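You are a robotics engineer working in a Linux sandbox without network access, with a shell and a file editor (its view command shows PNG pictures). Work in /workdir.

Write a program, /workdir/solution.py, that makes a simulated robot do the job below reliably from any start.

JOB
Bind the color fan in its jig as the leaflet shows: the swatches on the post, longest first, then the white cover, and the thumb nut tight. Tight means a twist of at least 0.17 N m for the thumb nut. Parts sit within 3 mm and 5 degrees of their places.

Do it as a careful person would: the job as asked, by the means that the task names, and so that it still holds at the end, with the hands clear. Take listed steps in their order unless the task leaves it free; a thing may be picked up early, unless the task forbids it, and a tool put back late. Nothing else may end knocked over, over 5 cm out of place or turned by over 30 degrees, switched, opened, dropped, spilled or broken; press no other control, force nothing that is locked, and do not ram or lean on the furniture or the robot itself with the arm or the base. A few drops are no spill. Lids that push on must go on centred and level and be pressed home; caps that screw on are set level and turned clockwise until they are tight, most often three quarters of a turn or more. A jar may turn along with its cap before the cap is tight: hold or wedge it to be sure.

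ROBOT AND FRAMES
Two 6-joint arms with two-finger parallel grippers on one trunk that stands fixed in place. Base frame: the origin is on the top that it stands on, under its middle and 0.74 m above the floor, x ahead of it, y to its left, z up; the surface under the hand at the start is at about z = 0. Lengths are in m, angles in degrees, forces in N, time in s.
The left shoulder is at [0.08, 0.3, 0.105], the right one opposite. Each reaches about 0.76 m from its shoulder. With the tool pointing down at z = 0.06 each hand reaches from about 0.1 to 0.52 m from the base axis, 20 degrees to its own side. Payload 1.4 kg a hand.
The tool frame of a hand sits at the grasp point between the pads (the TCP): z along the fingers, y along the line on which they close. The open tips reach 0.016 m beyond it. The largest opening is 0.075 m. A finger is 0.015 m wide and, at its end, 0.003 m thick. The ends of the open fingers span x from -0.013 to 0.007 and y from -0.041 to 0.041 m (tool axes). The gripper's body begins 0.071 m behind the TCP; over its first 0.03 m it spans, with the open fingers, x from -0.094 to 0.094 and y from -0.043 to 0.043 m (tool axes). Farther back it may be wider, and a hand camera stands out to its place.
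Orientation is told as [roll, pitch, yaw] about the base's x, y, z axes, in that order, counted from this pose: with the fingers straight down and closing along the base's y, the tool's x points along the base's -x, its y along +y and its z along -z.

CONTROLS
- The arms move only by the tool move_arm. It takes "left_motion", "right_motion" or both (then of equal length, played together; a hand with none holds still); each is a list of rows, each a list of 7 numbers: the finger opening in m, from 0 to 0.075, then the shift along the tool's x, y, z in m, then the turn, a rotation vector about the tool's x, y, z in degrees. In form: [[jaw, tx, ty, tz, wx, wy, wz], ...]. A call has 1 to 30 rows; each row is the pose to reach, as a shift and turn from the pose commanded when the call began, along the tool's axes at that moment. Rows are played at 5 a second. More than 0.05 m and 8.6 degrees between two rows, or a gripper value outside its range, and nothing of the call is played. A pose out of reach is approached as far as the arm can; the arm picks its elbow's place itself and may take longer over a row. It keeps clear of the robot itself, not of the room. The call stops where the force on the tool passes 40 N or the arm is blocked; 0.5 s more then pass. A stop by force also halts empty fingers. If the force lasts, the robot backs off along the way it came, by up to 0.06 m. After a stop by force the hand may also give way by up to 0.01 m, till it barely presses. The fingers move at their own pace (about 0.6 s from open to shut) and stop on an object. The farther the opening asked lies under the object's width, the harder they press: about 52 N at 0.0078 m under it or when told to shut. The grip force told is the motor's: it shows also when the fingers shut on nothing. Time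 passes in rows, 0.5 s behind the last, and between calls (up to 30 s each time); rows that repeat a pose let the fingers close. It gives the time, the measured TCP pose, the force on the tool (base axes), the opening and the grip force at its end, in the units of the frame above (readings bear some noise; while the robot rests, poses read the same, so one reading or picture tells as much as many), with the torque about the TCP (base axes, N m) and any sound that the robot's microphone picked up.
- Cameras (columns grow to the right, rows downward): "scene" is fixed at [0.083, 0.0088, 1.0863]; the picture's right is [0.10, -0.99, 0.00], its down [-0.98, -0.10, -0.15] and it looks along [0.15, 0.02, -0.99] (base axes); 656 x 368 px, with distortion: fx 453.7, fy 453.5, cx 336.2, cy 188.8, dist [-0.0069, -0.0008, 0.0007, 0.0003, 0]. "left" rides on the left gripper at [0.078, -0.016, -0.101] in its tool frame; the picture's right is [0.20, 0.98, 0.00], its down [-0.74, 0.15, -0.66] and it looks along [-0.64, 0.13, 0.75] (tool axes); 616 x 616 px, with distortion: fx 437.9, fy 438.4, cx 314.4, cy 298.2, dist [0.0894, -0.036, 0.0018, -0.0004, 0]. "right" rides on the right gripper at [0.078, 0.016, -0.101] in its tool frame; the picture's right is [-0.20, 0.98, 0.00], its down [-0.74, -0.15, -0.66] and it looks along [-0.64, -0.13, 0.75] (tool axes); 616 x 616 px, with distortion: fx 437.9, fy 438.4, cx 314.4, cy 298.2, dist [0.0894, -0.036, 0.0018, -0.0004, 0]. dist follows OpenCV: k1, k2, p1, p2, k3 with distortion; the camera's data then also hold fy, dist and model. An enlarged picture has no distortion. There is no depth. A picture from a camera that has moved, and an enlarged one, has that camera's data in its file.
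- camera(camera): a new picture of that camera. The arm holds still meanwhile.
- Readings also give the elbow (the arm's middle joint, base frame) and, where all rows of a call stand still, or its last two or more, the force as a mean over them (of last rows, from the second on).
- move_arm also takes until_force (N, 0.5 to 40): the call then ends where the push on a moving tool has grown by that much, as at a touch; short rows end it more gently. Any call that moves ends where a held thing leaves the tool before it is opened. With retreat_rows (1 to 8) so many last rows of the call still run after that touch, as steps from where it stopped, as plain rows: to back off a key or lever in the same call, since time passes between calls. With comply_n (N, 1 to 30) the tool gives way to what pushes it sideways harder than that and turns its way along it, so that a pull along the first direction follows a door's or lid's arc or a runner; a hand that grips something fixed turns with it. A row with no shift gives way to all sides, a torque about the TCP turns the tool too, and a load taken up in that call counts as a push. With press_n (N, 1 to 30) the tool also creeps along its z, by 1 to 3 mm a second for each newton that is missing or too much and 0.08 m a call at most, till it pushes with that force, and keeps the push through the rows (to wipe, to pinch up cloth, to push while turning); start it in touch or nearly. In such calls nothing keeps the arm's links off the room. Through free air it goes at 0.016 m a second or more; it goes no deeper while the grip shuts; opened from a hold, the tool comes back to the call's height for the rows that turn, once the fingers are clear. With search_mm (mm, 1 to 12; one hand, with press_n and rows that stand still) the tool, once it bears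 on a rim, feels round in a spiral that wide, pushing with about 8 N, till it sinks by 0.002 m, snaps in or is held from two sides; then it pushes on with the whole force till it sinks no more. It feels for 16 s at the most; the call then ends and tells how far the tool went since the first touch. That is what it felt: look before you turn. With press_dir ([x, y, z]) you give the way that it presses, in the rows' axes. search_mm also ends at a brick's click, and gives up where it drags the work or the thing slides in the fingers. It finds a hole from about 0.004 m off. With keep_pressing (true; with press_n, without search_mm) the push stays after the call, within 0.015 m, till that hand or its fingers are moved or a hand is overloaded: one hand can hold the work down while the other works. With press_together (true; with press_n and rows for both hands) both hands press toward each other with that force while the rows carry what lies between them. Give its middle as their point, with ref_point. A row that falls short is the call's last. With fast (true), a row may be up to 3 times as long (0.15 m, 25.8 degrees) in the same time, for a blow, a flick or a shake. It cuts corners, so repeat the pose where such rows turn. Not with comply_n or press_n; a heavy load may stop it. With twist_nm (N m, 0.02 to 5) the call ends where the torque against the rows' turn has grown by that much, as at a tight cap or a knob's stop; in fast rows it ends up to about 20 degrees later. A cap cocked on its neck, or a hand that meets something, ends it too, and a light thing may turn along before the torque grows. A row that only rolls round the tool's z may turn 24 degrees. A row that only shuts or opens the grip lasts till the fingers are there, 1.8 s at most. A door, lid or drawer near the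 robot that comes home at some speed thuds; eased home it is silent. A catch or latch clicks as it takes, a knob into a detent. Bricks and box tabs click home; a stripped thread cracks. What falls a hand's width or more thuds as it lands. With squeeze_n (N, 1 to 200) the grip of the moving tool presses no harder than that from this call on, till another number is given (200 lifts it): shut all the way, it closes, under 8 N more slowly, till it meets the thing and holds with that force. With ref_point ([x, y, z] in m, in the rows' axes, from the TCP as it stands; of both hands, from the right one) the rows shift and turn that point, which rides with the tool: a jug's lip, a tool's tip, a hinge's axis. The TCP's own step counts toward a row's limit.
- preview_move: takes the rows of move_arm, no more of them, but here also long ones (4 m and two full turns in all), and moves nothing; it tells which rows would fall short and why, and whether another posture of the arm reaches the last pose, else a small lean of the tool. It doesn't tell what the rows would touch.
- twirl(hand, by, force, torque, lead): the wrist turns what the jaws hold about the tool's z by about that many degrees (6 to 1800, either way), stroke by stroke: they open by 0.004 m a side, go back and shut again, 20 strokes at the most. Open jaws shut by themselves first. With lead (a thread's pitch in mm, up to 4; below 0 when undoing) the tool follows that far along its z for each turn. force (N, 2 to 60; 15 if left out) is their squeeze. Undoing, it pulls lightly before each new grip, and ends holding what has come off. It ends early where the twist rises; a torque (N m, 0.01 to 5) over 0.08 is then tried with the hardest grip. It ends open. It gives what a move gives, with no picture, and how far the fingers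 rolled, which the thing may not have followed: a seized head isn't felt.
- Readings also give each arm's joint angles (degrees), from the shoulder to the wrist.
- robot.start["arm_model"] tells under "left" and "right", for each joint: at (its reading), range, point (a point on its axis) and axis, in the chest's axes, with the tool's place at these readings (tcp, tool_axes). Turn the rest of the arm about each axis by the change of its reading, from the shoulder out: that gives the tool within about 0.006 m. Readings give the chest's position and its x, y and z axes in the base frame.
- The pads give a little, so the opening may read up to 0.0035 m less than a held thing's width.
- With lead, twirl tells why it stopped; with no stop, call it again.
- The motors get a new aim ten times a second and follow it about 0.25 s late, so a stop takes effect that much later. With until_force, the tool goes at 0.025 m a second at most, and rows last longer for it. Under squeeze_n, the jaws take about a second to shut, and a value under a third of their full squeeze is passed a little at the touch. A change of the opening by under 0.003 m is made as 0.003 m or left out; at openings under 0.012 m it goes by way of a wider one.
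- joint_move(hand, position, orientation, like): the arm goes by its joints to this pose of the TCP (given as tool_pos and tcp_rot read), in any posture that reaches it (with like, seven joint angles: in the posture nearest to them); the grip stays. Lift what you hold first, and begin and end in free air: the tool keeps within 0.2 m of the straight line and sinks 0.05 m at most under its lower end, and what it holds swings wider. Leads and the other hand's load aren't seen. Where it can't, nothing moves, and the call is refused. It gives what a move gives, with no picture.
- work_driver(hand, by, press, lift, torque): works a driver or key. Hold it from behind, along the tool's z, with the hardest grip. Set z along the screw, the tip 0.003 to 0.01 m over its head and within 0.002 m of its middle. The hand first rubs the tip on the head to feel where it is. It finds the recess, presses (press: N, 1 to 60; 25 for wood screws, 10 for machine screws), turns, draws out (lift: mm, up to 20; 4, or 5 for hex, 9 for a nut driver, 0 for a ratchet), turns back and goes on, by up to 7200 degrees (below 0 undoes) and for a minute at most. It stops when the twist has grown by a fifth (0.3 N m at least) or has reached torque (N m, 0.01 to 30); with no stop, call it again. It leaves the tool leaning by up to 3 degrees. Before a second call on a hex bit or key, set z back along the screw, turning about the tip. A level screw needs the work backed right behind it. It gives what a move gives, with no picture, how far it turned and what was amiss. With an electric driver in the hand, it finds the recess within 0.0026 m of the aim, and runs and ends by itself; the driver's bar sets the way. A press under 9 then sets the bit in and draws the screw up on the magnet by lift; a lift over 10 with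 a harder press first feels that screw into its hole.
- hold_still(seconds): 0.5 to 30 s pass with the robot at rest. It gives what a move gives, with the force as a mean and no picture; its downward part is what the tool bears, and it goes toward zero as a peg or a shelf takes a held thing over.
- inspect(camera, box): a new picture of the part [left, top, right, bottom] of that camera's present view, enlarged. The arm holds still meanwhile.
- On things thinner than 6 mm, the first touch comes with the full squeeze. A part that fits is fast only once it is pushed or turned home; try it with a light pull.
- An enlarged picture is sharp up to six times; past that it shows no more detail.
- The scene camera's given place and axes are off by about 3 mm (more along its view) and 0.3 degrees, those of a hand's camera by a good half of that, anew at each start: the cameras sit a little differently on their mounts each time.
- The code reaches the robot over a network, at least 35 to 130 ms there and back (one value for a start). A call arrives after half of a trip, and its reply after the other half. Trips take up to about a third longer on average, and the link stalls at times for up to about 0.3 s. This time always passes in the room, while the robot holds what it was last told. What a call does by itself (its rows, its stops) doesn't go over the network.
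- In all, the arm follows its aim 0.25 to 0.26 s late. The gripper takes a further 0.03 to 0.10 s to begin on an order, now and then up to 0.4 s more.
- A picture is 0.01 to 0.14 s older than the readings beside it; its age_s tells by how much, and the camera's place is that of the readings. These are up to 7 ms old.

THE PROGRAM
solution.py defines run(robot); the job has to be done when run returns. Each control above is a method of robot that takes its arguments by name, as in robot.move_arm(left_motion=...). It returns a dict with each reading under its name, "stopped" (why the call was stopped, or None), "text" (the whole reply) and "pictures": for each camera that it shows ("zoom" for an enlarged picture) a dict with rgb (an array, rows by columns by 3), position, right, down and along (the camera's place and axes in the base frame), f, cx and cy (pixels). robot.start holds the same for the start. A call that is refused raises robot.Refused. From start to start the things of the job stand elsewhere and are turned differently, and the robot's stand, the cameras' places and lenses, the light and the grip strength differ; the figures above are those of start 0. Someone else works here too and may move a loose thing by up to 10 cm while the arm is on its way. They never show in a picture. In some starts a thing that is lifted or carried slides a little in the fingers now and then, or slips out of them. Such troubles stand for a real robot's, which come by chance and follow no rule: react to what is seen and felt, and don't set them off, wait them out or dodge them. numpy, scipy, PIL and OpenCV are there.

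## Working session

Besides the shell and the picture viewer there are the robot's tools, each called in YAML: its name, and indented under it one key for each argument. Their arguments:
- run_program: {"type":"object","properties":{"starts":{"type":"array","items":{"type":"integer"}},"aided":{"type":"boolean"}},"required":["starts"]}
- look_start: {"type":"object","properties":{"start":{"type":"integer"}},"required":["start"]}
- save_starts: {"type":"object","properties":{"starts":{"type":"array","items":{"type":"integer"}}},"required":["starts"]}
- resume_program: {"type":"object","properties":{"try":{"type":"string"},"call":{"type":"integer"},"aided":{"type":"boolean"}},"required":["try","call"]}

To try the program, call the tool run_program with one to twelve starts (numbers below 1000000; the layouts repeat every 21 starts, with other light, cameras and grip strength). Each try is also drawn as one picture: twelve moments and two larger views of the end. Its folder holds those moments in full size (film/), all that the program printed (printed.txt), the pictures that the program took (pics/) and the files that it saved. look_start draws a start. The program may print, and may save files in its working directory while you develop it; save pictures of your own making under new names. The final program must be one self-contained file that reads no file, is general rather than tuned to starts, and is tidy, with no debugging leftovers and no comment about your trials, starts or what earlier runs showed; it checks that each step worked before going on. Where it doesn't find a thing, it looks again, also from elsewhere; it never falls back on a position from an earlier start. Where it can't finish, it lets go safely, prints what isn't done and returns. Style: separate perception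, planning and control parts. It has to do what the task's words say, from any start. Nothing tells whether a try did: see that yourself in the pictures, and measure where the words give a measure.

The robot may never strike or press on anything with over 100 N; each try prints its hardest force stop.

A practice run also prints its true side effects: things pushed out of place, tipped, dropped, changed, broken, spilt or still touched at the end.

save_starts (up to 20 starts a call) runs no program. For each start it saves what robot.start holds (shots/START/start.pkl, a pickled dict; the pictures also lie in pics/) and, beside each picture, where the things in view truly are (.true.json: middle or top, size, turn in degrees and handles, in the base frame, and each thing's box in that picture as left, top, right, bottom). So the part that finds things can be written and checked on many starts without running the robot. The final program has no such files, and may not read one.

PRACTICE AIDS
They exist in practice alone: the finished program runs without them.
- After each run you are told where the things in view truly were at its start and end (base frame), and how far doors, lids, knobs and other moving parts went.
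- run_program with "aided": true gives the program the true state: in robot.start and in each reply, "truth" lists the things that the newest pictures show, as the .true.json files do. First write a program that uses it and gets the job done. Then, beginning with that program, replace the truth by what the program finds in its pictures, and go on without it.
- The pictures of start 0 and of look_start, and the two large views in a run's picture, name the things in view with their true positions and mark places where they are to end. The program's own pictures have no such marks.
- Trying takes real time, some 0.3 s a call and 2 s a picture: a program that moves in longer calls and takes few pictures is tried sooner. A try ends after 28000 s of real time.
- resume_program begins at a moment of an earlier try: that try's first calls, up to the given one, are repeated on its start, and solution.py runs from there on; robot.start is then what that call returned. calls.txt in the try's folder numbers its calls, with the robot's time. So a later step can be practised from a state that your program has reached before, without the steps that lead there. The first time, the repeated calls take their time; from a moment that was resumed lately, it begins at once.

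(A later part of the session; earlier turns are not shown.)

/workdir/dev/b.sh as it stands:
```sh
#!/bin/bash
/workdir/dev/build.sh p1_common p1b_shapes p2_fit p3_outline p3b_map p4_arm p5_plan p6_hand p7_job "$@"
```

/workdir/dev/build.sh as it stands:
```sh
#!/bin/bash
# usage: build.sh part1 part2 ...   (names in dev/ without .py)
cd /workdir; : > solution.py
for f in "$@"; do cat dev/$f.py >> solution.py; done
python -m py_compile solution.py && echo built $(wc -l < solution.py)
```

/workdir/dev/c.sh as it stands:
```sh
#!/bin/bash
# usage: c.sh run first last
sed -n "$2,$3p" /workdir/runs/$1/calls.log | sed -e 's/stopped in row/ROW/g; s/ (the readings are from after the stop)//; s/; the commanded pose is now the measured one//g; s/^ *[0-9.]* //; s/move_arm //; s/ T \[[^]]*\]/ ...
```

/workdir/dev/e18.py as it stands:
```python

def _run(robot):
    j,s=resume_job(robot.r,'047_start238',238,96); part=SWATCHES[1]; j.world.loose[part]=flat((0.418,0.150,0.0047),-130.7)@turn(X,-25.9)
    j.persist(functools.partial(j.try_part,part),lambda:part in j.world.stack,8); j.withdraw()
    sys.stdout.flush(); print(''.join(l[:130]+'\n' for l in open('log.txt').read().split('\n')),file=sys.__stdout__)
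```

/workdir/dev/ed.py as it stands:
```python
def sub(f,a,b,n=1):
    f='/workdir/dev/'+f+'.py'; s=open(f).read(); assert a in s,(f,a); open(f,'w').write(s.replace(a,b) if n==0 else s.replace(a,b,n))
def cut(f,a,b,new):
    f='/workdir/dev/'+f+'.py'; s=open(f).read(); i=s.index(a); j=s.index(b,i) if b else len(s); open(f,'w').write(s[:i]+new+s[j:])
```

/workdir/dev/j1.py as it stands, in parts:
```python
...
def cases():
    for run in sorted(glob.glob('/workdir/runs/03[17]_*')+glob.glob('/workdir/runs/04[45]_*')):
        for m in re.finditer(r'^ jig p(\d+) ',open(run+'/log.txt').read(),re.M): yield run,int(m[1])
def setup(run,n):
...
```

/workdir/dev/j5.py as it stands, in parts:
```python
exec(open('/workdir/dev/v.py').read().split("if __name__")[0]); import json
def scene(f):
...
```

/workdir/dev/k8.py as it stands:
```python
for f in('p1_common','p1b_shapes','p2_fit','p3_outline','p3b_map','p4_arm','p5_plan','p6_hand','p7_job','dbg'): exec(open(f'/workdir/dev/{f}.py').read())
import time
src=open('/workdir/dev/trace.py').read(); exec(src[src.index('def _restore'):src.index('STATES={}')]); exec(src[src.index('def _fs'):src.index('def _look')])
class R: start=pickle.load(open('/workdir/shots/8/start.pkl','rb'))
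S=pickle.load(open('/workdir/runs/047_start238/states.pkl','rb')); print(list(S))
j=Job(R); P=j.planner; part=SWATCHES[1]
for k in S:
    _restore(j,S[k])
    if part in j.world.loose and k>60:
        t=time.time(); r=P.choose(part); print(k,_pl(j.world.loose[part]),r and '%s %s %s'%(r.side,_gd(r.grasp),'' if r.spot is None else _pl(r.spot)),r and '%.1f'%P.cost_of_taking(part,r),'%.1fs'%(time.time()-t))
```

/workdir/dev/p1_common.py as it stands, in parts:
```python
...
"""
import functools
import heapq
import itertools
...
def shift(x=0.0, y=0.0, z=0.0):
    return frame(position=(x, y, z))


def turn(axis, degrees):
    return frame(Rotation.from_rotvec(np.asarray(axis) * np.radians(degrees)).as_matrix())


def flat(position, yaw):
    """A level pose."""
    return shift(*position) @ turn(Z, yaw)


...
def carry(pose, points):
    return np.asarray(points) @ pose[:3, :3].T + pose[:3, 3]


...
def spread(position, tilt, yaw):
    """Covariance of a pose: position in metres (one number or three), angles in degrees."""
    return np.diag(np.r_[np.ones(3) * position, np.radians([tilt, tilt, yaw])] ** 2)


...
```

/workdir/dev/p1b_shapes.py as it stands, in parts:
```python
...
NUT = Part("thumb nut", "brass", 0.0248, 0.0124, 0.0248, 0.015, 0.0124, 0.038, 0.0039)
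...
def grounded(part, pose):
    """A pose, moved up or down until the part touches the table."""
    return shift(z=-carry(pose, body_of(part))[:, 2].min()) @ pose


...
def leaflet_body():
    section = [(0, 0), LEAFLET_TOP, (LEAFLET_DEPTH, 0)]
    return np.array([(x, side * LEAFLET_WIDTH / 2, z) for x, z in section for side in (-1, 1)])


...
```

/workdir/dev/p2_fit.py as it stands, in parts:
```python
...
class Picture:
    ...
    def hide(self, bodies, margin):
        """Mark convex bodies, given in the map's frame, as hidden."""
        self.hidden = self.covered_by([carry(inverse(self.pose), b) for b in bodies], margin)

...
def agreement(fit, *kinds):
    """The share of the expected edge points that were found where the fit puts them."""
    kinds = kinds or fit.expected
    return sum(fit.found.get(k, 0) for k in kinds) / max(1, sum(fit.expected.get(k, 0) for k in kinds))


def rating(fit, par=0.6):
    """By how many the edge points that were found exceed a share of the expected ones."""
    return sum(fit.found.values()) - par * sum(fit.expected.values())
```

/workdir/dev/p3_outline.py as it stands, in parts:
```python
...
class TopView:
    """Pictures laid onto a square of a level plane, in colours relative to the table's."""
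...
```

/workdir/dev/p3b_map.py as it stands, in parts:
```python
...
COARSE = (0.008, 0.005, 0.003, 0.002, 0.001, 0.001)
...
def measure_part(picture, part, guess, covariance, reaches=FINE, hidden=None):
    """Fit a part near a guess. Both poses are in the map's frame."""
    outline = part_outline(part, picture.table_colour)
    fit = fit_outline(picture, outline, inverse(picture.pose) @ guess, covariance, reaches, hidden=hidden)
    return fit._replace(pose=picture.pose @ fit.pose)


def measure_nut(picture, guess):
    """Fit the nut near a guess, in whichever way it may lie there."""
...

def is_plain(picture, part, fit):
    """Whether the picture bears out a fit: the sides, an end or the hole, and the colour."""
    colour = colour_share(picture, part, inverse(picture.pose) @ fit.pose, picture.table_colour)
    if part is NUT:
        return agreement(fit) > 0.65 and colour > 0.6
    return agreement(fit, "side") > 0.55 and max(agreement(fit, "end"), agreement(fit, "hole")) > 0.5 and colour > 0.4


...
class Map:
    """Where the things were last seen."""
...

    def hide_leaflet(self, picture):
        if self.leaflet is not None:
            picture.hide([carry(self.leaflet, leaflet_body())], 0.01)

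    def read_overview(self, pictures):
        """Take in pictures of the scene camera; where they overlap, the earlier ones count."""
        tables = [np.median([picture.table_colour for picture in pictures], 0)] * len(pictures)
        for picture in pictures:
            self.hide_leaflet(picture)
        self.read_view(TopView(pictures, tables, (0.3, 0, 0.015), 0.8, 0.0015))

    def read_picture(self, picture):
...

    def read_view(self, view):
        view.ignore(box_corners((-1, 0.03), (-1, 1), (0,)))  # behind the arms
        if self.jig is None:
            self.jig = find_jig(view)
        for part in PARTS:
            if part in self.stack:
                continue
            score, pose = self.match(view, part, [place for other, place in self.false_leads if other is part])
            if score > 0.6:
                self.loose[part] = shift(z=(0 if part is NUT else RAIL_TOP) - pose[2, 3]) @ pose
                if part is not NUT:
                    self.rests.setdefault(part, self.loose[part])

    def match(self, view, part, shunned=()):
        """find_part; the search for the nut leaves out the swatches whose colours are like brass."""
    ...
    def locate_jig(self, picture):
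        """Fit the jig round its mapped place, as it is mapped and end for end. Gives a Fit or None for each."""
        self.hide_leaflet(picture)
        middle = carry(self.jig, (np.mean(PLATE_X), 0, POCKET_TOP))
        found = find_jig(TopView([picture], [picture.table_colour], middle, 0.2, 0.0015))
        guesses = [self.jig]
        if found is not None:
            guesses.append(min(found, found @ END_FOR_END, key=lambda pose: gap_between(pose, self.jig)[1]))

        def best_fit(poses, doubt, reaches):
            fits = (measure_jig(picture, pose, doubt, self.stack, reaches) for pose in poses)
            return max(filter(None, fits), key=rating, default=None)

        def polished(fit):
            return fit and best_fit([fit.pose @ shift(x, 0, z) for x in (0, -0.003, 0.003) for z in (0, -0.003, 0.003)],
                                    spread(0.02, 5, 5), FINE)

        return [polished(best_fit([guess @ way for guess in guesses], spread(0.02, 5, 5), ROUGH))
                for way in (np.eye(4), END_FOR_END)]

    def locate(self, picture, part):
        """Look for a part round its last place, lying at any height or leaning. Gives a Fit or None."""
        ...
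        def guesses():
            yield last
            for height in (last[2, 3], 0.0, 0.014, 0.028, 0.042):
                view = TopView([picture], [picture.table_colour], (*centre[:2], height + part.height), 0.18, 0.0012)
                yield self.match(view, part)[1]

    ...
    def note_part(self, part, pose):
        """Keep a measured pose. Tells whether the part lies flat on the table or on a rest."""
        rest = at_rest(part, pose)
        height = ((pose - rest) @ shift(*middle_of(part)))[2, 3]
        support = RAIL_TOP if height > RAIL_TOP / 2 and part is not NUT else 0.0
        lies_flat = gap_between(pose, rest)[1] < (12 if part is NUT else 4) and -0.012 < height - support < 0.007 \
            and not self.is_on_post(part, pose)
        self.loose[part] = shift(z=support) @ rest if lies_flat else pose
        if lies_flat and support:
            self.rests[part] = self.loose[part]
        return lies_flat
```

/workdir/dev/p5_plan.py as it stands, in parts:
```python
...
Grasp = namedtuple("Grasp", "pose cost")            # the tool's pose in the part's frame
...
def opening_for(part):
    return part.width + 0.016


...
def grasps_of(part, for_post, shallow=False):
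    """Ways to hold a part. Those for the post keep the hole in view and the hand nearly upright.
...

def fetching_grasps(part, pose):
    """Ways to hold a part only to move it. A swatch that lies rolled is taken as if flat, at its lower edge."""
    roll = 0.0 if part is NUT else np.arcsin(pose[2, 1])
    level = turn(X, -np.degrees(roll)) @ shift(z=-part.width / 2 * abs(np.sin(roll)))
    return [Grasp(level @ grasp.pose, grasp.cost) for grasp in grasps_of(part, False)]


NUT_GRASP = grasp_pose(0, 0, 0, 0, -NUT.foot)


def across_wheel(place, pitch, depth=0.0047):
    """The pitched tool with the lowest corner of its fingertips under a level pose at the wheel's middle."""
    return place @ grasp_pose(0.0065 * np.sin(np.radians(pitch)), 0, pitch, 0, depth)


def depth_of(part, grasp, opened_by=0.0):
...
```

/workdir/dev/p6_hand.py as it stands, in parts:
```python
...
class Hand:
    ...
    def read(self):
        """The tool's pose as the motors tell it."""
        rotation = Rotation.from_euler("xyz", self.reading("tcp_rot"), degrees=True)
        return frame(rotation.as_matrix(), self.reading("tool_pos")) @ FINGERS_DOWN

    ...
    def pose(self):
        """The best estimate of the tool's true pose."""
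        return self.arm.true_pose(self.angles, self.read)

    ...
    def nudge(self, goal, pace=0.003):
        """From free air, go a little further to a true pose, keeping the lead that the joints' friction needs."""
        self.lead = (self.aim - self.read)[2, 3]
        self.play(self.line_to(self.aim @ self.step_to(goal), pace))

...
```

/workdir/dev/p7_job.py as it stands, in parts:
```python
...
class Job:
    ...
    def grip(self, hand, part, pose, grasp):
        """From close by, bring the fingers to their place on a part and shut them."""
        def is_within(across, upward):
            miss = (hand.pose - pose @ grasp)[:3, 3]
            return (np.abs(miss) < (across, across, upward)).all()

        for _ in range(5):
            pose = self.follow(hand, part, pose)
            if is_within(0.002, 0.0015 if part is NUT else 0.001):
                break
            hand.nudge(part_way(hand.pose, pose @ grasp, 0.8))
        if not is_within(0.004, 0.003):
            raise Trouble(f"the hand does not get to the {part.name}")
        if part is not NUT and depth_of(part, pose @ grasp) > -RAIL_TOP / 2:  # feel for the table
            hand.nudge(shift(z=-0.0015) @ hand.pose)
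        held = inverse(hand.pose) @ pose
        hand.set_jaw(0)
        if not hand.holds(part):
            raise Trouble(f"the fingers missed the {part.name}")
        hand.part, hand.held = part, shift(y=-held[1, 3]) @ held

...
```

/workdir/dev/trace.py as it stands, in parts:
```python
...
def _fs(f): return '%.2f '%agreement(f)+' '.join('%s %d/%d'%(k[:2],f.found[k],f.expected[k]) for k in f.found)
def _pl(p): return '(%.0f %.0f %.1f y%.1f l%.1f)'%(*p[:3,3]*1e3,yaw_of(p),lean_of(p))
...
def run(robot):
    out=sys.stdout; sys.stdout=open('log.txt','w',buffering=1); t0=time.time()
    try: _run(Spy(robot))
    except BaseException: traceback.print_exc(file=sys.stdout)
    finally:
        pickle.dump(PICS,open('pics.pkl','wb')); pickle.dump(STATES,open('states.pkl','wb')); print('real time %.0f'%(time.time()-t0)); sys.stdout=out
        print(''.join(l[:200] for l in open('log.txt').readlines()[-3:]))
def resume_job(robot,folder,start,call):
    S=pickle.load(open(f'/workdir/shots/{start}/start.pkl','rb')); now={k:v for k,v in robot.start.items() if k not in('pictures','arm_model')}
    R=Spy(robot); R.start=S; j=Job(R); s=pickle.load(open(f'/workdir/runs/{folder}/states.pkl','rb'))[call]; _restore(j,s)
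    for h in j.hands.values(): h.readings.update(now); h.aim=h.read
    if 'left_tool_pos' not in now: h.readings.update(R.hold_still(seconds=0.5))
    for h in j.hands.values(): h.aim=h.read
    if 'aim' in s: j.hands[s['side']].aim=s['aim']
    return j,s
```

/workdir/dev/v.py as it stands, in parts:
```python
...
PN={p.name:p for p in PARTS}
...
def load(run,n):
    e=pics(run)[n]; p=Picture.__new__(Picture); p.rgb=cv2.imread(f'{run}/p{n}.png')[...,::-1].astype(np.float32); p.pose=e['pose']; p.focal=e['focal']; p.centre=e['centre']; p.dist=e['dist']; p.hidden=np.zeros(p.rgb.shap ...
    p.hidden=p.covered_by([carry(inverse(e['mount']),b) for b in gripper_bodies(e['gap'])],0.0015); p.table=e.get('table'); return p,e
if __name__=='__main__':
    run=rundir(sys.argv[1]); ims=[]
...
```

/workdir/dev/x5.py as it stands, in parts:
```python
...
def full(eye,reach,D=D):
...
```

```bash
cd /workdir; grep -n "def table_colour" -B1 -A14 dev/p2_fit.py | cut -d- -f2-; python - <<'E'
exec(open('/workdir/dev/ed.py').read())
sub('p1_common','import functools\n','import copy\nimport functools\n')
cut('p3b_map','    def hide_leaflet(self, picture):','    def read_view(self, view):','''    def without_leaflet(self, picture):
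        """A picture with the leaflet marked as hidden, because its drawings look like the things."""
        masked = copy.copy(picture)
        if self.leaflet is not None:
            masked.hide([carry(self.leaflet, leaflet_body())], 0.01)
        return masked

    def read_overview(self, pictures):
        """Take in pictures of the scene camera; where they overlap, the earlier ones count."""
        tables = [np.median([picture.table_colour for picture in pictures], 0)] * len(pictures)
        self.read_view(TopView(map(self.without_leaflet, pictures), tables, (0.3, 0, 0.015), 0.8, 0.0015))

    def read_picture(self, picture):
        """Take in a picture of a hand's camera."""
        picture = self.without_leaflet(picture)
        eye, ray = picture.pose[:3, 3], picture.pose[:3, 2]
        centre = eye + ray * eye[2] / max(-ray[2], 0.7)
        self.read_view(TopView([picture], [picture.table_colour], (*centre[:2], 0.015), 0.3, 0.0015))

''')
sub('p3b_map','''Gives a Fit or None for each."""
        self.hide_leaflet(picture)
''','''Gives a Fit or None for each."""
        picture = self.without_leaflet(picture)
''')
sub('p3b_map','''        self.hide_leaflet(picture)
        last = self.loose[part]
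''','''        masked, last = self.without_leaflet(picture), self.loose[part]
''')
sub('p3b_map','view = TopView([picture], [picture.table_colour], (*centre[:2], height + part.height), 0.18, 0.0012)','view = TopView([masked], [masked.table_colour], (*centre[:2], height + part.height), 0.18, 0.0012)')
sub('p3b_map','''        self.loose[part] = shift(z=support) @ rest if lies_flat else pose
''','''        self.loose[part] = shift(z=support) @ rest if lies_flat else max(pose, grounded(part, pose), key=height_of)
''')
E
grep -n "hide_leaflet" dev/p*.py dev/trace.py; grep -n "^def lean_of" -B6 -A5 dev/p1_common.py; grep -c "\[2, 3\]" dev/p*_*.py
```

```text
42:    def table_colour(self):
        """The middle one of the picture's greyish colours."""
        colours = self.rgb[::4, ::4][self.hidden[::4, ::4] == 0]
        high, low = colours.max(1), colours.min(1)
        grey = colours[(high > 50) & (low > 0.66 * high)]
        return np.median(grey, 0) if len(grey) > 100 else np.full(3, 128.0)

    def hide(self, bodies, margin):
        """Mark convex bodies, given in the map's frame, as hidden."""
        self.hidden = self.covered_by([carry(inverse(self.pose), b) for b in bodies], margin)

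    def covered_by(self, bodies, margin=0.0):
        """`hidden` with convex bodies added, each given by points in the camera's frame."""
        mask = self.hidden.copy()
        for body in bodies:
69-
70-
71-def yaw_of(pose):
72-    return np.degrees(np.arctan2(pose[1, 0], pose[0, 0]))
73-
74-
75:def lean_of(pose):
76-    """Angle between the pose's z and the vertical."""
77-    return np.degrees(np.arccos(np.clip(pose[2, 2], -1, 1)))
78-
79-
80-def wrap(degrees):
dev/p1_common.py:0
dev/p1b_shapes.py:0
dev/p2_fit.py:0
dev/p3_outline.py:0
dev/p3b_map.py:3
dev/p4_arm.py:0
dev/p5_plan.py:0
dev/p6_hand.py:3
dev/p7_job.py:1
```

```bash
cd /workdir; cp dev/bak47/p3b_map.py dev/p3b_map.py; python - <<'E'
exec(open('/workdir/dev/ed.py').read())
sub('p3b_map','''        self.hide_leaflet(picture)
        last = self.loose[part]
''','''        whole = copy.copy(picture)  # for the fits: a part may lie right at the leaflet's foot
        self.hide_leaflet(picture)
        last = self.loose[part]
''')
sub('p3b_map','''                fit = measure_nut(picture, pose) if part is NUT \\
                    else measure_part(picture, part, pose, spread(0.008, 8, 4), COARSE)
                if is_plain(picture, part, fit):
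''','''                fit = measure_nut(whole, pose) if part is NUT \\
                    else measure_part(whole, part, pose, spread(0.008, 8, 4), COARSE)
                if is_plain(whole, part, fit):
''')
sub('p3b_map','''        self.loose[part] = shift(z=support) @ rest if lies_flat else pose
''','''        above_table = shift(z=max(0.0, (grounded(part, pose) - pose)[2, 3])) @ pose
        self.loose[part] = shift(z=support) @ rest if lies_flat else above_table
''')
E
cat > dev/k10.py <<'E'
exec(open('/workdir/dev/v.py').read().split("if __name__")[0]); import re
src=open('/workdir/dev/trace.py').read(); exec(src[src.index('def _fs'):src.index('def _gd')])
from multiprocessing import Pool
def one(run):
    S=pickle.load(open(run+'/states.pkl','rb')); out=[]; part=None; n_all=0
    for l in open(run+'/log.txt'):
        m=re.match(r'#\d+ PLAN (\w+ \w+)',l)
        if m: part=PN[m[1]]
        m=re.match(r' locate p(\d+) (.*)',l)
        if not m: continue
        p,e=load(run,int(m[1])); w=S[max(k for k in S if k<=e['call'])]['world']; W=Map(); W.jig,W.leaflet=w['jig'],w['leaflet']; W.loose={PN[k]:v for k,v in w['loose'].items()}; W.stack=[PN[k] for k in w['stack']]
        if part not in W.loose:
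            if '238' not in run: continue
            W.loose[part]=flat((0.427,0.14,0.012),-131)
        f=W.locate(p,part); n_all+=1; new='None' if f is None else _pl(f.pose)+' '+_fs(f)
        a=[np.array([float(x) for x in re.findall(r'-?[\d.]+',t)[:5]]) if t!='None' else np.full(5,999) for t in (m[2],new)]
        if part is NUT: a[0][3]=a[1][3]
        if np.abs(a[0]-a[1]).max()>3.5: out.append('  p%s %s old %s\n        new %s'%(m[1],part.colour,m[2],new))
    return '\n'.join(['%s %d'%(run[-12:],n_all)]+out)
if __name__=='__main__':
    with Pool(2) as P:
        for r in P.imap(one,[d for a in sys.argv[1:] for d in sorted(glob.glob('/workdir/runs/'+a+'*'))]): print(r)
E
time python dev/k10.py 049 047
```

```text
049_start238 7
  p11 orange old None
        new (420 153 8.5 y-130.9 l25.4) 0.97 en 17/21 ho 24/24 si 113/114
  p73 orange old (353 80 -0.3 y49.2 l2.7) 0.96 en 4/5 si 91/94
        new (337 62 9.7 y49.2 l26.3) 0.99 en 20/21 si 105/105
  p74 orange old (422 154 -1.1 y-130.6 l0.8) 1.00 en 6/6 si 127/127
        new (420 152 5.7 y-130.7 l25.2) 0.97 en 22/27 ho 24/24 si 149/150
  p75 orange old None
        new (418 153 8.5 y-130.9 l26.0) 0.96 en 15/21 ho 24/24 si 98/98
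  p87 orange old (430 168 2.4 y-130.7 l0.4) 1.00 en 4/4 si 96/96
        new (419 155 8.1 y-130.7 l24.7) 0.96 en 17/21 ho 22/24 si 113/114
  p88 orange old None
        new (418 154 8.5 y-130.8 l25.8) 0.97 en 17/21 ho 24/24 si 149/150
  p100 orange old (430 168 0.7 y-130.8 l0.6) 0.99 en 3/4 si 98/98
        new (339 63 7.5 y49.2 l24.7) 0.97 en 18/21 si 112/113
047_start226 7
047_start234 7
047_start235 8
047_start236 9
047_start238 17
  p40 orange old (430 168 1.6 y-130.8 l0.3) 0.99 en 3/4 si 97/97
        new (418 155 7.6 y-130.8 l25.0) 0.96 en 18/21 ho 22/24 si 113/114
  p41 orange old (434 172 -5.2 y-130.8 l8.6) 0.98 en 4/4 si 79/81
        new (340 64 7.1 y49.1 l24.5) 0.96 en 17/21 si 91/92
  p103 orange old (353 80 -1.5 y49.3 l2.3) 0.96 en 4/5 si 89/92
        new (337 62 8.7 y49.3 l26.3) 0.98 en 19/21 si 101/101
  p116 orange old (430 168 1.1 y-130.8 l0.9) 0.98 en 3/4 si 99/100
        new (419 155 7.2 y-130.8 l24.9) 0.97 en 17/21 ho 24/24 si 113/114
  p129 orange old None
        new (342 66 4.8 y49.2 l20.6) 0.94 en 14/21 si 114/115
  p191 orange old (353 80 -1.7 y49.3 l3.0) 0.96 en 4/5 si 89/92
        new (337 62 8.6 y49.3 l26.2) 0.98 en 19/21 si 101/101
  p193 orange old (351 76 2.4 y49.2 l17.0) 1.00 en 6/6 si 98/98
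        new (418 155 9.2 y-130.8 l26.4) 0.99 en 19/21 ho 24/24 si 112/112
047_start242 9
047_start243 7
047_start246 6
047_start247 6
047_start248 10
047_start252 8
047_start268 6
real	0m20.640s
user	0m38.789s
sys	0m0.460s
```

```bash
cd /workdir; grep -n "END_FOR_END" dev/p*.py | cut -c1-150; python - <<'E'
exec(open('/workdir/dev/ed.py').read())
sub('p3b_map','''                fit = measure_nut(whole, pose) if part is NUT \\
                    else measure_part(whole, part, pose, spread(0.008, 8, 4), COARSE)
''','''                fit = measure_nut(whole, pose) if part is NUT else measure_swatch(whole, part, pose)
''')
sub('p3b_map','''def is_plain(picture, part, fit):''','''def measure_swatch(picture, part, guess):
    """Fit a swatch near a guess, with its hole at whichever end the picture shows it."""
    fit = measure_part(picture, part, guess, spread(0.008, 8, 4), COARSE)
    if agreement(fit, "hole") > 0.5:
        return fit
    turned = fit.pose @ shift(part.length - 2 * part.back) @ turn(Z, 180)
    other = measure_part(picture, part, turned, spread(0.008, 8, 4), COARSE)
    return other if agreement(other, "hole") > 0.6 and rating(other) > rating(fit) else fit


def is_plain(picture, part, fit):''')
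E
time python dev/k10.py 049 047 046 | grep -v " old " | cut -c1-100
```

```text
dev/p1b_shapes.py:26:END_FOR_END = flat((sum(PLATE_X), 0, 0), 180)
dev/p3_outline.py:339:    return max(jig, jig @ END_FOR_END, key=lambda pose: post_score(view, pose))
dev/p3b_map.py:182:            guesses.append(min(found, found @ END_FOR_END, key=lambda pose: gap_between(pose, self.jig)[1]))
dev/p3b_map.py:193:                for way in (np.eye(4), END_FOR_END)]
dev/p7_job.py:134:                world.jig = world.jig @ END_FOR_END
049_start238 7
        new (420 153 8.5 y-130.9 l25.4) 0.97 en 17/21 ho 24/24 si 113/114
        new (417 154 8.5 y-130.8 l26.5) 0.99 en 19/21 ho 24/24 si 105/105
        new (420 152 5.7 y-130.7 l25.2) 0.97 en 22/27 ho 24/24 si 149/150
        new (418 153 8.5 y-130.9 l26.0) 0.96 en 15/21 ho 24/24 si 98/98
        new (419 155 8.1 y-130.7 l24.7) 0.96 en 17/21 ho 22/24 si 113/114
        new (418 154 8.5 y-130.8 l25.8) 0.97 en 17/21 ho 24/24 si 149/150
        new (418 154 7.4 y-130.8 l25.9) 0.96 en 16/21 ho 24/24 si 112/113
047_start226 7
047_start234 7
047_start235 8
047_start236 9
047_start238 17
        new (418 155 7.6 y-130.8 l25.0) 0.96 en 18/21 ho 22/24 si 113/114
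        new (417 154 7.7 y-130.9 l26.5) 0.99 en 19/21 ho 24/24 si 89/89
        new (416 154 7.6 y-130.7 l26.5) 0.99 en 19/21 ho 24/24 si 101/101
        new (419 155 7.2 y-130.8 l24.9) 0.97 en 17/21 ho 24/24 si 113/114
        new (418 154 7.5 y-130.8 l26.1) 0.96 en 16/21 ho 24/24 si 112/113
        new (416 154 7.7 y-130.7 l26.5) 0.99 en 19/21 ho 24/24 si 101/101
        new (418 155 9.2 y-130.8 l26.4) 0.99 en 19/21 ho 24/24 si 112/112
047_start242 9
047_start243 7
047_start246 6
047_start247 6
047_start248 10
047_start252 8
047_start268 6
046_start218 9
046_start221 11
046_start222 13
046_start223 7
046_start224 7
046_start225 6
046_start226 15
        new (521 -492 19.2 y125.6 l77.6) 0.65 si 47/72
        new (542 -482 13.5 y141.5 l75.9) 0.65 si 47/72
        new (535 -495 21.6 y141.1 l80.0) 0.68 si 50/74
        new None
046_start227 6
046_start229 8
046_start231 8
046_start232 6
046_start233 11
real	1m41.289s
user	2m28.626s
sys	0m0.571s
```

```bash
cd /workdir; sed -i 's/; j.world.loose\[part\]=.*$//' dev/e18.py; dev/b.sh dbg trace e18
```

```text
built 2345
```

resume_program:
  try: "047_start238"
  call: 96

```text
start 238: the program ran to its end; ended at 882 s after 336 calls; force stops 0; side effects: none; picture: runs/050_start238/film.png
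truly, at the start (base frame, m): red swatch middle [0.371, -0.387, 0.014], turned -115.0 degrees; orange swatch middle [0.374, 0.151, 0.014], turned -115.0 degrees; yellow swatch middle [0.25, 0.208, 0.014], turned -115.0 degrees; green swatch middle [0.433, -0.416, 0.014], turned -115.0 degrees; blue swatch middle [0.312, 0.18, 0.014], turned -115.0 degrees; fan front cover middle [0.31, -0.358, 0.014], turned -115.0 degrees; thumb nut middle [0.236, 0.029, 0.008], turned 109.0 degrees; drying rest middle [0.371, -0.387, 0.006], turned -115.0 degrees; drying rest middle [0.312, 0.18, 0.006], turned -115.0 degrees; fan back cover middle [0.318, -0.1, 0.028], turned -90.0 degrees; fan leaflet middle [0.574, -0.023, 0.133], turned -80.0 degrees
truly, at the end (base frame, m): red swatch middle [0.318, -0.094, 0.016], turned -90.0 degrees; orange swatch middle [0.392, 0.097, 0.017], turned -131.0 degrees; yellow swatch middle [0.249, 0.209, 0.014], turned -114.0 degrees; green swatch middle [0.433, -0.416, 0.014], turned -115.0 degrees; blue swatch middle [0.311, 0.181, 0.014], turned -114.0 degrees; fan front cover middle [0.31, -0.358, 0.014], turned -115.0 degrees; thumb nut middle [0.236, 0.029, 0.008], turned 109.0 degrees; drying rest middle [0.371, -0.387, 0.006], turned -115.0 degrees; drying rest middle [0.311, 0.181, 0.006], turned -114.0 degrees
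180 p18 r-25 d13.5 (410 0 0.0 y-90.0 l0.0)
 locate p12 (418 153 8.0 y-131.0 l26.4) 0.95 en 14/21 ho 24/24 si 100/100
Trouble: the orange swatch has to be taken in another way.
#42 PLAN orange swatch right x120 h-180 p9 r-26 d16.6 (410 0 0.0 y-90.0 l0.0)
 locate p13 (418 153 9.6 y-130.7 l26.2) 0.98 br 5/6 en 41/42 ho 22/24 si 151/152
 follow (418 152 8.5 y-130.7 l26.3) tips [120.8  -8.2  14.8] p14 0.98 br 16/17 en 40/42 ho 22/24 si 152/152
 follow (419 152 8.1 y-130.9 l26.3) tips [120.3  -0.1  -1.9] p15 0.98 br 17/18 en 40/42 ho 23/24 si 152/152
 follow (419 151 8.4 y-130.9 l26.3) tips [119.3   1.9  -6. ] p16 0.97 br 16/18 en 40/42 ho 22/24 si 152/152
 follow (419 151 8.2 y-131.0 l26.4) tips [119.3   1.9  -6.1] p17 0.98 br 16/18 en 40/42 ho 23/24 si 152/152
 follow (419 151 7.8 y-131.0 l26.3) tips [119.3   2.   -6.3] p18 0.97 br 16/18 en 39/42 ho 22/24 si 152/152
 follow (419 151 7.7 y-130.9 l26.3) tips [119.3   2.1  -6.3] p19 0.99 br 17/18 en 40/42 ho 24/24 si 152/152
   ! grip the fingers missed the orange swatch
Trouble: the fingers missed the orange swatch.
#62 PLAN orange swatch right x75 h-180 p18 r-26 d16.5 (410 0 0.0 y-90.0 l0.0)
 locate p20 None
 false lead orange swatch [379. 106.  12.]
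Trouble: the orange swatch is not where it was seen.
overview 5 pics jig (309 -19 0.0 y-90.0 l0.0) leaflet (468 -36 0.0 y9.9 l0.0) yellow(265 267 12.0 y-115.0 l0.0) green(445 -367 12.
overview 5 pics jig (309 -19 0.0 y-90.0 l0.0) leaflet (468 -36 0.0 y9.9 l0.0) yellow(223 161 12.0 y67.0 l0.0) green(444 -367 12.0 
#195 searched orange swatch jig (309 -19 0.0 y-90.0 l0.0) yellow(264 266 12.0 y-115.0 l0.0) green(444 -367 12.0 y-115.0 l0.0) blue
#195 PLAN orange swatch right x40 h-180 p30 r0 d2.5 
 locate p75 None
 false lead orange swatch [387. 106.  14.]
Trouble: the orange swatch is not where it was seen.
overview 5 pics jig (309 -19 0.0 y-90.0 l0.0) leaflet (468 -36 0.0 y9.9 l0.0) yellow(264 266 12.0 y-115.0 l0.0) green(444 -367 12.
overview 5 pics jig (309 -19 0.0 y-90.0 l0.0) leaflet (468 -36 0.0 y9.9 l0.0) yellow(223 162 12.0 y67.0 l0.0) green(444 -367 12.0 
#330 searched orange swatch jig (309 -19 0.0 y-90.0 l0.0) yellow(265 266 12.0 y-115.0 l0.0) green(444 -367 12.0 y-115.0 l0.0) blue
#330 PLAN orange swatch right x45 h-180 p20 r0 d2.5 
 locate p130 None
 false lead orange swatch [386. 106.  14.]
Trouble: the orange swatch is not where it was seen.


 false lead orange swatch [386. 106.  14.]
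Trouble: the orange swatch is not where it was seen.
real time 578
```

```bash
cd /workdir; head -8 runs/050_start238/log.txt | cut -c1-150; dev/c.sh 050_start238 44 66 170; python - <<'E'
import cv2,numpy as np
r='runs/050_start238/'
hs=[cv2.resize(cv2.imread(r+f'p{n}.png'),(450,450)) for n in (14,19,20,75)]
cv2.imwrite('m.png',np.hstack(hs))
E
```

```text
overview 5 pics jig (309 -19 0.0 y-90.0 l0.0) leaflet (468 -36 0.0 y9.9 l0.0) yellow(268 260 12.0 y-115.0 l0.0) green(444 -367 12.0 y-115.0 l0.0) blue
#28 searched orange swatch jig (309 -19 0.0 y-90.0 l0.0) yellow(265 267 12.0 y-115.0 l0.0) green(444 -367 12.0 y-115.0 l0.0) blue(324 232 12.0 y-114.0
#28 PLAN orange swatch right x35 h-180 p30 r0 d2.5 
 locate p9 (417 154 8.5 y-130.8 l26.3) 0.99 en 19/21 ho 24/24 si 103/103
Trouble: the orange swatch has to be taken in another way.
#30 PLAN orange swatch right x90 h-180 p9 r-26 d16.5 (410 0 0.0 y-90.0 l0.0)
 locate p10 (417 153 8.1 y-130.6 l26.3) 0.97 br 1/1 en 18/22 ho 24/24 si 150/151
Trouble: the orange swatch has to be taken in another way.
44 camera {'camera': 'right'}
45 287.9 r 6x jaw 50 [4.5, -0.1, 46.2] [0.0, -0.1, -0.0]  -> [344.4, 57.3, 44.6] [0.3, -11.5, 45.7] F [3.5, 3.4, 1.2] q [51.2, 42.9, 63.0, 62.6, 90.8, 5.5] 49.4 0.1  
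46 camera {'camera': 'right'}
47 289.9 r 6x jaw 50 [2.8, -0.7, 17.8] [-0.1, 0.2, -0.0]  -> [345.5, 57.3, 25.7] [0.3, -11.3, 45.6] F [-3.8, -5.0, -1.2] q [51.2, 43.8, 65.9, 59.1, 90.8, 5.4] 49.4 0.1  
48 camera {'camera': 'right'}
49 291.3 r 3x jaw 50 [1.1, -0.8, 7.4] [-0.1, 0.0, 0.1]  -> [346.1, 58.0, 21.3] [0.3, -11.5, 45.6] F [0.9, 1.5, 2.4] q [51.1, 43.9, 66.6, 58.0, 90.8, 5.4] 49.4 0.1  
50 camera {'camera': 'right'}
51 292.5 r 2x jaw 50 [1.0, -0.8, 2.7] [-0.1, 0.2, 0.1]  -> [346.3, 57.8, 21.1] [0.4, -11.5, 45.5] F [2.6, 4.2, 4.9] q [51.1, 43.9, 66.6, 58.0, 90.7, 5.4] 49.4 0.0  
52 camera {'camera': 'right'}
53 293.5 r 1x jaw 50 [1.0, -0.8, 2.6] [-0.1, 0.2, 0.1]  -> [346.7, 57.4, 20.5] [1.0, -11.4, 45.4] F [1.8, 2.5, 4.0] q [50.8, 44.0, 66.7, 57.9, 90.0, 5.3] 49.4 0.1  
54 camera {'camera': 'right'}
55 294.4 r 1x jaw 50 [1.0, -0.7, 2.4] [0.5, 0.1, -0.0]  -> [346.5, 57.4, 20.4] [1.0, -11.5, 45.5] F [-1.4, -0.9, 4.4] q [50.8, 43.8, 66.9, 57.7, 90.1, 5.2] 49.4 0.4  
56 camera {'camera': 'right'}
57 295.4 r 1x jaw 50 [1.0, -0.7, 2.4] [0.5, 0.2, -0.0]  -> [346.3, 57.4, 20.1] [0.9, -11.5, 45.3] F [-2.3, -2.7, 4.2] q [50.9, 43.9, 67.0, 57.7, 90.2, 5.4] 49.7 0.3  
58 296.2 r 1x jaw 50 [0.3, -0.0, 1.5] [-0.0, -0.0, 0.0]  -> [346.5, 57.3, 20.0] [0.9, -11.5, 45.3] F [-1.4, -0.3, 6.2] q [50.8, 43.9, 67.0, 57.7, 90.2, 5.4] 49.4 0.0  
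59 298.0 r 3x jaw 0 [0.0, 0.0, 0.0] [0.0, 0.0, 0.0]  -> [348.1, 56.9, 20.2] [0.3, -11.6, 45.3] F [-1.2, -1.5, 4.8] q [50.9, 43.8, 67.0, 57.6, 90.8, 5.5] 3.1 54.9  
60 299.6 r 3x jaw 50 [0.0, 0.0, 0.0] [0.0, 0.0, 0.0]  -> [362.4, 44.5, 21.9] [-3.0, -12.0, 45.1] F [3.0, -1.8, 6.5] q [49.7, 43.6, 67.0, 57.6, 94.0, 4.5] 49.9 0.0  
61 302.2 r 10x jaw 50 [-8.6, -16.9, -31.8] [2.6, -1.7, 0.6]  -> [360.2, 44.0, 35.1] [-3.0, -11.7, 44.9] F [4.8, 6.7, 1.0] q [49.9, 43.2, 64.7, 60.7, 94.0, 4.9] 50.2 0.0  
62 304.0 r 6x jaw 50 [-10.3, -2.9, -54.3] [0.0, 0.0, 0.0]  -> [359.7, 43.3, 93.0] [-2.9, -12.2, 44.9] F [3.3, 3.8, 2.8] q [49.8, 42.9, 52.1, 73.1, 94.0, 4.8] 50.2 0.0  
63 310.9 r 2x jaw 50 [-28.1, 22.9, 6.7] [-4.2, -9.2, -0.4]  -> [365.5, 79.0, 88.9] [1.0, -20.8, 45.6] F [3.1, 4.3, 1.5] q [51.0, 40.4, 58.2, 60.6, 91.0, 5.1] 50.2 0.0  
64 camera {'camera': 'right'}
65 318.4 r 30x jaw 50 [476.8, -218.6, -238.1] [21.3, 12.3, 102.8]  -> [154.0, -454.7, 136.6] [0.3, -2.0, -58.5] F [0.2, 0.5, 0.0] q [-58.9, -12.1, 112.5, 77.6, 89.7, -0.4
66 320.2 r 6x jaw 50 [26.2, -94.0, -1.0] [1.1, -0.0, 31.2]  -> [59.7, -481.5, 136.1] [0.4, -1.8, -90.1] F [1.4, -1.2, 1.0] q [-90.4, -11.8, 112.3, 77.7, 89.6, -0.3] 50.2 
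```

View /workdir/m.png

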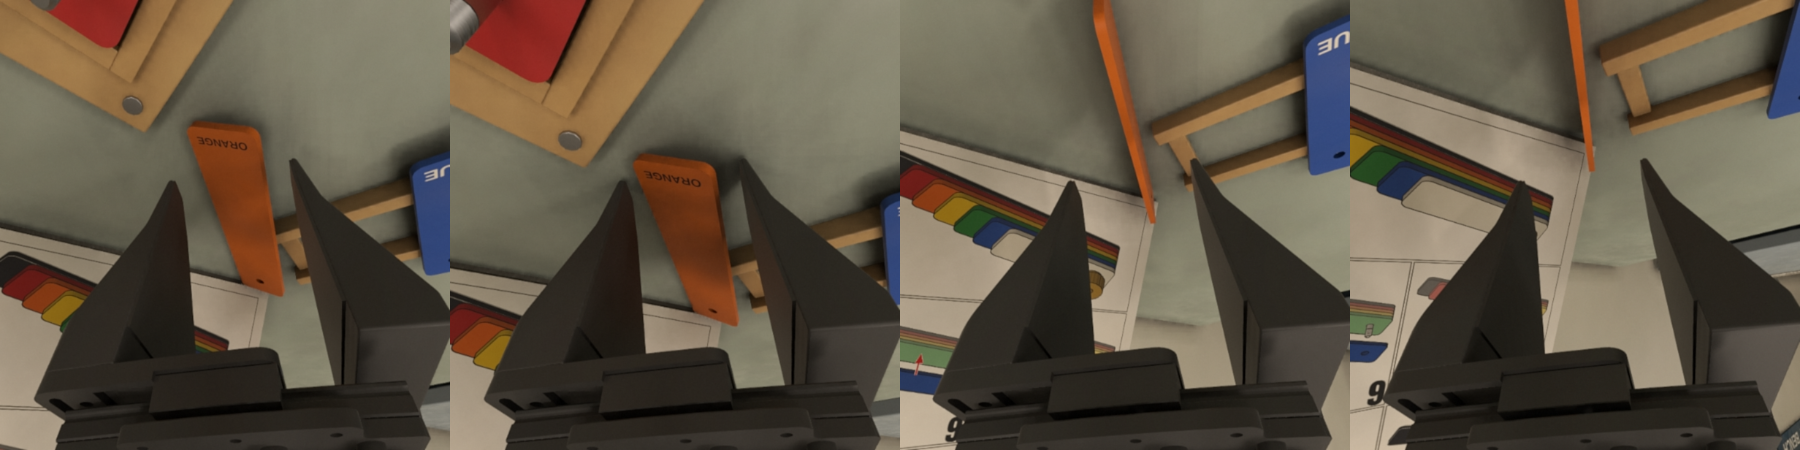

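```bash
cd /workdir; python - <<'E'
exec(open('/workdir/dev/ed.py').read())
cut('p5_plan','def fetching_grasps(part, pose):','NUT_GRASP =','''def fetching_grasps(part, pose):
    """Ways to hold a part only to move it.

    The hand rolls most of the way with a swatch that lies rolled, or the squeeze would stand it on its edge.
    The lower of the open fingers then comes down as far as the swatch's lower edge.
    """
    roll = 0.0 if part is NUT else np.degrees(np.arcsin(pose[2, 1]))
    slant = np.clip(roll, -10, 10)
    finger, edge = np.abs(np.sin(np.radians([roll - slant, roll]))) * (opening_for(part) + 0.006, part.width) / 2
    rolled = turn(X, -slant) @ shift(z=finger - edge)
    grasps = [Grasp(rolled @ grasp.pose, grasp.cost) for grasp in grasps_of(part, False)]
    return [grasp for grasp in grasps if abs(grasp.pose[2, 1]) < np.sin(np.radians(15))]


''')
sub('p7_job','''            hand.nudge(shift(z=-0.0015) @ hand.pose)
''','''            hand.nudge(shift(z=-0.0015 - 0.008 * abs(hand.pose[2, 1])) @ hand.pose)
''')
sub('p7_job','# feel for the table','# the lower finger is to slide on the table')
sub('p3b_map','''        above_table = shift(z=max(0.0, (grounded(part, pose) - pose)[2, 3])) @ pose
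        self.loose[part] = shift(z=support) @ rest if lies_flat else above_table
''','''        if (pose - grounded(part, pose))[2, 3] < 0.003:
            pose = grounded(part, pose)
        self.loose[part] = shift(z=support) @ rest if lies_flat else pose
''')
E
python dev/k8.py | grep -v " l0.0) [lr]"; dev/b.sh dbg trace e18; awk 'length>120' dev/p*_*.py
```

```text
[12, 42, 63, 69, 91, 96, 130, 132, 281, 285, 318, 323, 357, 506, 510, 514, 547, 583]
69 (414 163 7.4 y-114.7 l22.3) right x75 h-180 p20 r-10 d3.4 (410 0 0.0 y-90.0 l0.0) 0.5 4.5s
510 (421 153 7.5 y-130.5 l25.8) right x75 h-180 p20 r-10 d5.2 (410 0 0.0 y-90.0 l0.0) 1.0 4.8s
built 2353
        if part is not NUT and depth_of(part, pose @ grasp) > -RAIL_TOP / 2:  # the lower finger is to slide on the table
```

resume_program:
  try: "047_start238"
  call: 96

```text
start 238: the program ran to its end; ended at 328 s after 101 calls; force stops 0; side effects: none; picture: runs/051_start238/film.png
truly, at the start (base frame, m): red swatch middle [0.371, -0.387, 0.014], turned -115.0 degrees; orange swatch middle [0.374, 0.151, 0.014], turned -115.0 degrees; yellow swatch middle [0.25, 0.208, 0.014], turned -115.0 degrees; green swatch middle [0.433, -0.416, 0.014], turned -115.0 degrees; blue swatch middle [0.312, 0.18, 0.014], turned -115.0 degrees; fan front cover middle [0.31, -0.358, 0.014], turned -115.0 degrees; thumb nut middle [0.236, 0.029, 0.008], turned 109.0 degrees; drying rest middle [0.371, -0.387, 0.006], turned -115.0 degrees; drying rest middle [0.312, 0.18, 0.006], turned -115.0 degrees; fan back cover middle [0.318, -0.1, 0.028], turned -90.0 degrees; fan leaflet middle [0.574, -0.023, 0.133], turned -80.0 degrees
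truly, at the end (base frame, m): red swatch middle [0.318, -0.093, 0.016], turned -90.0 degrees; orange swatch middle [0.318, -0.086, 0.02], turned -90.0 degrees; yellow swatch middle [0.249, 0.209, 0.014], turned -114.0 degrees; green swatch middle [0.433, -0.416, 0.014], turned -115.0 degrees; blue swatch middle [0.311, 0.181, 0.014], turned -114.0 degrees; fan front cover middle [0.31, -0.358, 0.014], turned -115.0 degrees; thumb nut middle [0.236, 0.029, 0.008], turned 109.0 degrees; drying rest middle [0.371, -0.387, 0.006], turned -115.0 degrees; drying rest middle [0.311, 0.181, 0.006], turned -114.0 degrees
.7 y-130.6 l26.6) tips [89.9 -1.   1.6] p14 0.97 br 16/16 en 40/42 ho 23/24 si 148/152
 follow (417 153 7.7 y-130.7 l26.6) tips [89.9 -1.   1.6] p15 0.97 br 16/16 en 40/42 ho 23/24 si 148/152
 follow (417 153 7.6 y-130.6 l26.6) tips [89.9 -1.   1.8] p16 0.97 br 16/16 en 40/42 ho 23/24 si 148/152
 held [-83.41   1.43  48.22 depth 4.5 p18 0.99 en 18/18 ho 24/24 si 52/53
#58 PLAN orange swatch left x15 h0 p10 r0 d-0.0 
 locate p19 (410 -1 -0.6 y-89.2 l0.4) 0.99 en 40/42 ho 24/24 si 152/152
 follow (409 -1 -0.5 y-89.2 l0.2) tips [12.2  1.9 24. ] p20 1.00 en 42/42 ho 24/24 si 152/152
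 follow (409 -2 -0.3 y-89.2 l0.3) tips [15.6  0.3  8.7] p21 1.00 br 9/9 en 42/42 ho 24/24 si 152/152
 follow (410 -1 -0.2 y-89.2 l0.4) tips [15.6 -0.1  2. ] p22 1.00 br 13/13 en 42/42 ho 24/24 si 152/152
 follow (410 -1 -0.4 y-89.1 l0.4) tips [15.6 -0.1  2.1] p23 1.00 br 13/13 en 42/42 ho 24/24 si 152/152
 follow (410 -1 -0.6 y-89.1 l0.3) tips [15.6 -0.1  2.1] p24 1.00 br 13/13 en 42/42 ho 24/24 si 152/152
 follow (410 -1 -0.6 y-89.1 l0.4) tips [15.6 -0.1  2.1] p25 1.00 br 13/13 en 42/42 ho 24/24 si 152/152
 held [ 15.06   0.04  15.34 depth -0.9 p27 0.98 br 13/13 en 19/21 ho 24/24 si 33/33
 #83 post [  0.46  -0.44  71.90 |  0.52 -0.42 -0.33] lag [0. 0. 0.] held [15.1  0.  15.3] jig [0.9 0.6 0.5] | p28 0.99 br 13/13 en
 #85 post [  0.60  -0.02  59.31 |  0.30  0.15  0.25] lag [ 0.5 -0.3  3.3] held [15.1  0.  15.3] jig [0.6 1.  1.5] | p29 1.00 br 13
 #87 post [  0.13  -0.41  49.58 |  0.31  0.24  0.25] lag [-0.6 -0.3  2. ] held [15.1  0.  15.3] jig [0.5 0.3 0.8] | p30 0.99 br 13
 #88 nudged [ -0.55   0.26  40.22 |  0.02  0.03  0.29] lag [-0.1  0.4  2.2]
 #89 nudged [  0.81   0.42  36.19 |  0.32 -0.24 -0.15] lag [ 0.1 -0.5  7.4]
 #90 dabbed [ -0.49   0.23  36.21 |  0.01  0.15 -0.11] lag [0.3 0.3 7.4]
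 #91 wriggled [ -0.28   0.06  36.21 | -0.08 -0.25 -0.04] lag [0.4 0.5 6.5]
 #92 dabbed [  0.39   0.58  36.11 |  0.02 -0.24 -0.01] lag [1.  0.  7.4]
 #93 wriggled [  0.76   0.07  36.08 |  0.11 -0.04 -0.19] lag [ 0.8 -0.6  6.3]
 #94 dabbed [  0.11  -0.05  32.82 |  0.01  0.15 -0.11] lag [ 0.7 -0.4  4. ]
 #95 nudged [ -0.09  -0.47  18.69 |  0.01  0.15 -0.11] lag [ 0.4 -0.3  4.7]
 SEATED True orange swatch [ -0.46   0.21  -0.03 |  0.32 -0.12 -0.22] p31 0.94 en 38/42 ho 16/24 si 152/152 t=319


 #95 nudged [ -0.09  -0.47  18.69 |  0.01  0.15 -0.11] lag [ 0.4 -0.3  4.7]
 SEATED True orange swatch [ -0.46   0.21  -0.03 |  0.32 -0.12 -0.22] p31 0.94 en 38/42 ho 16/24 si 152/152 t=319
real time 167
```

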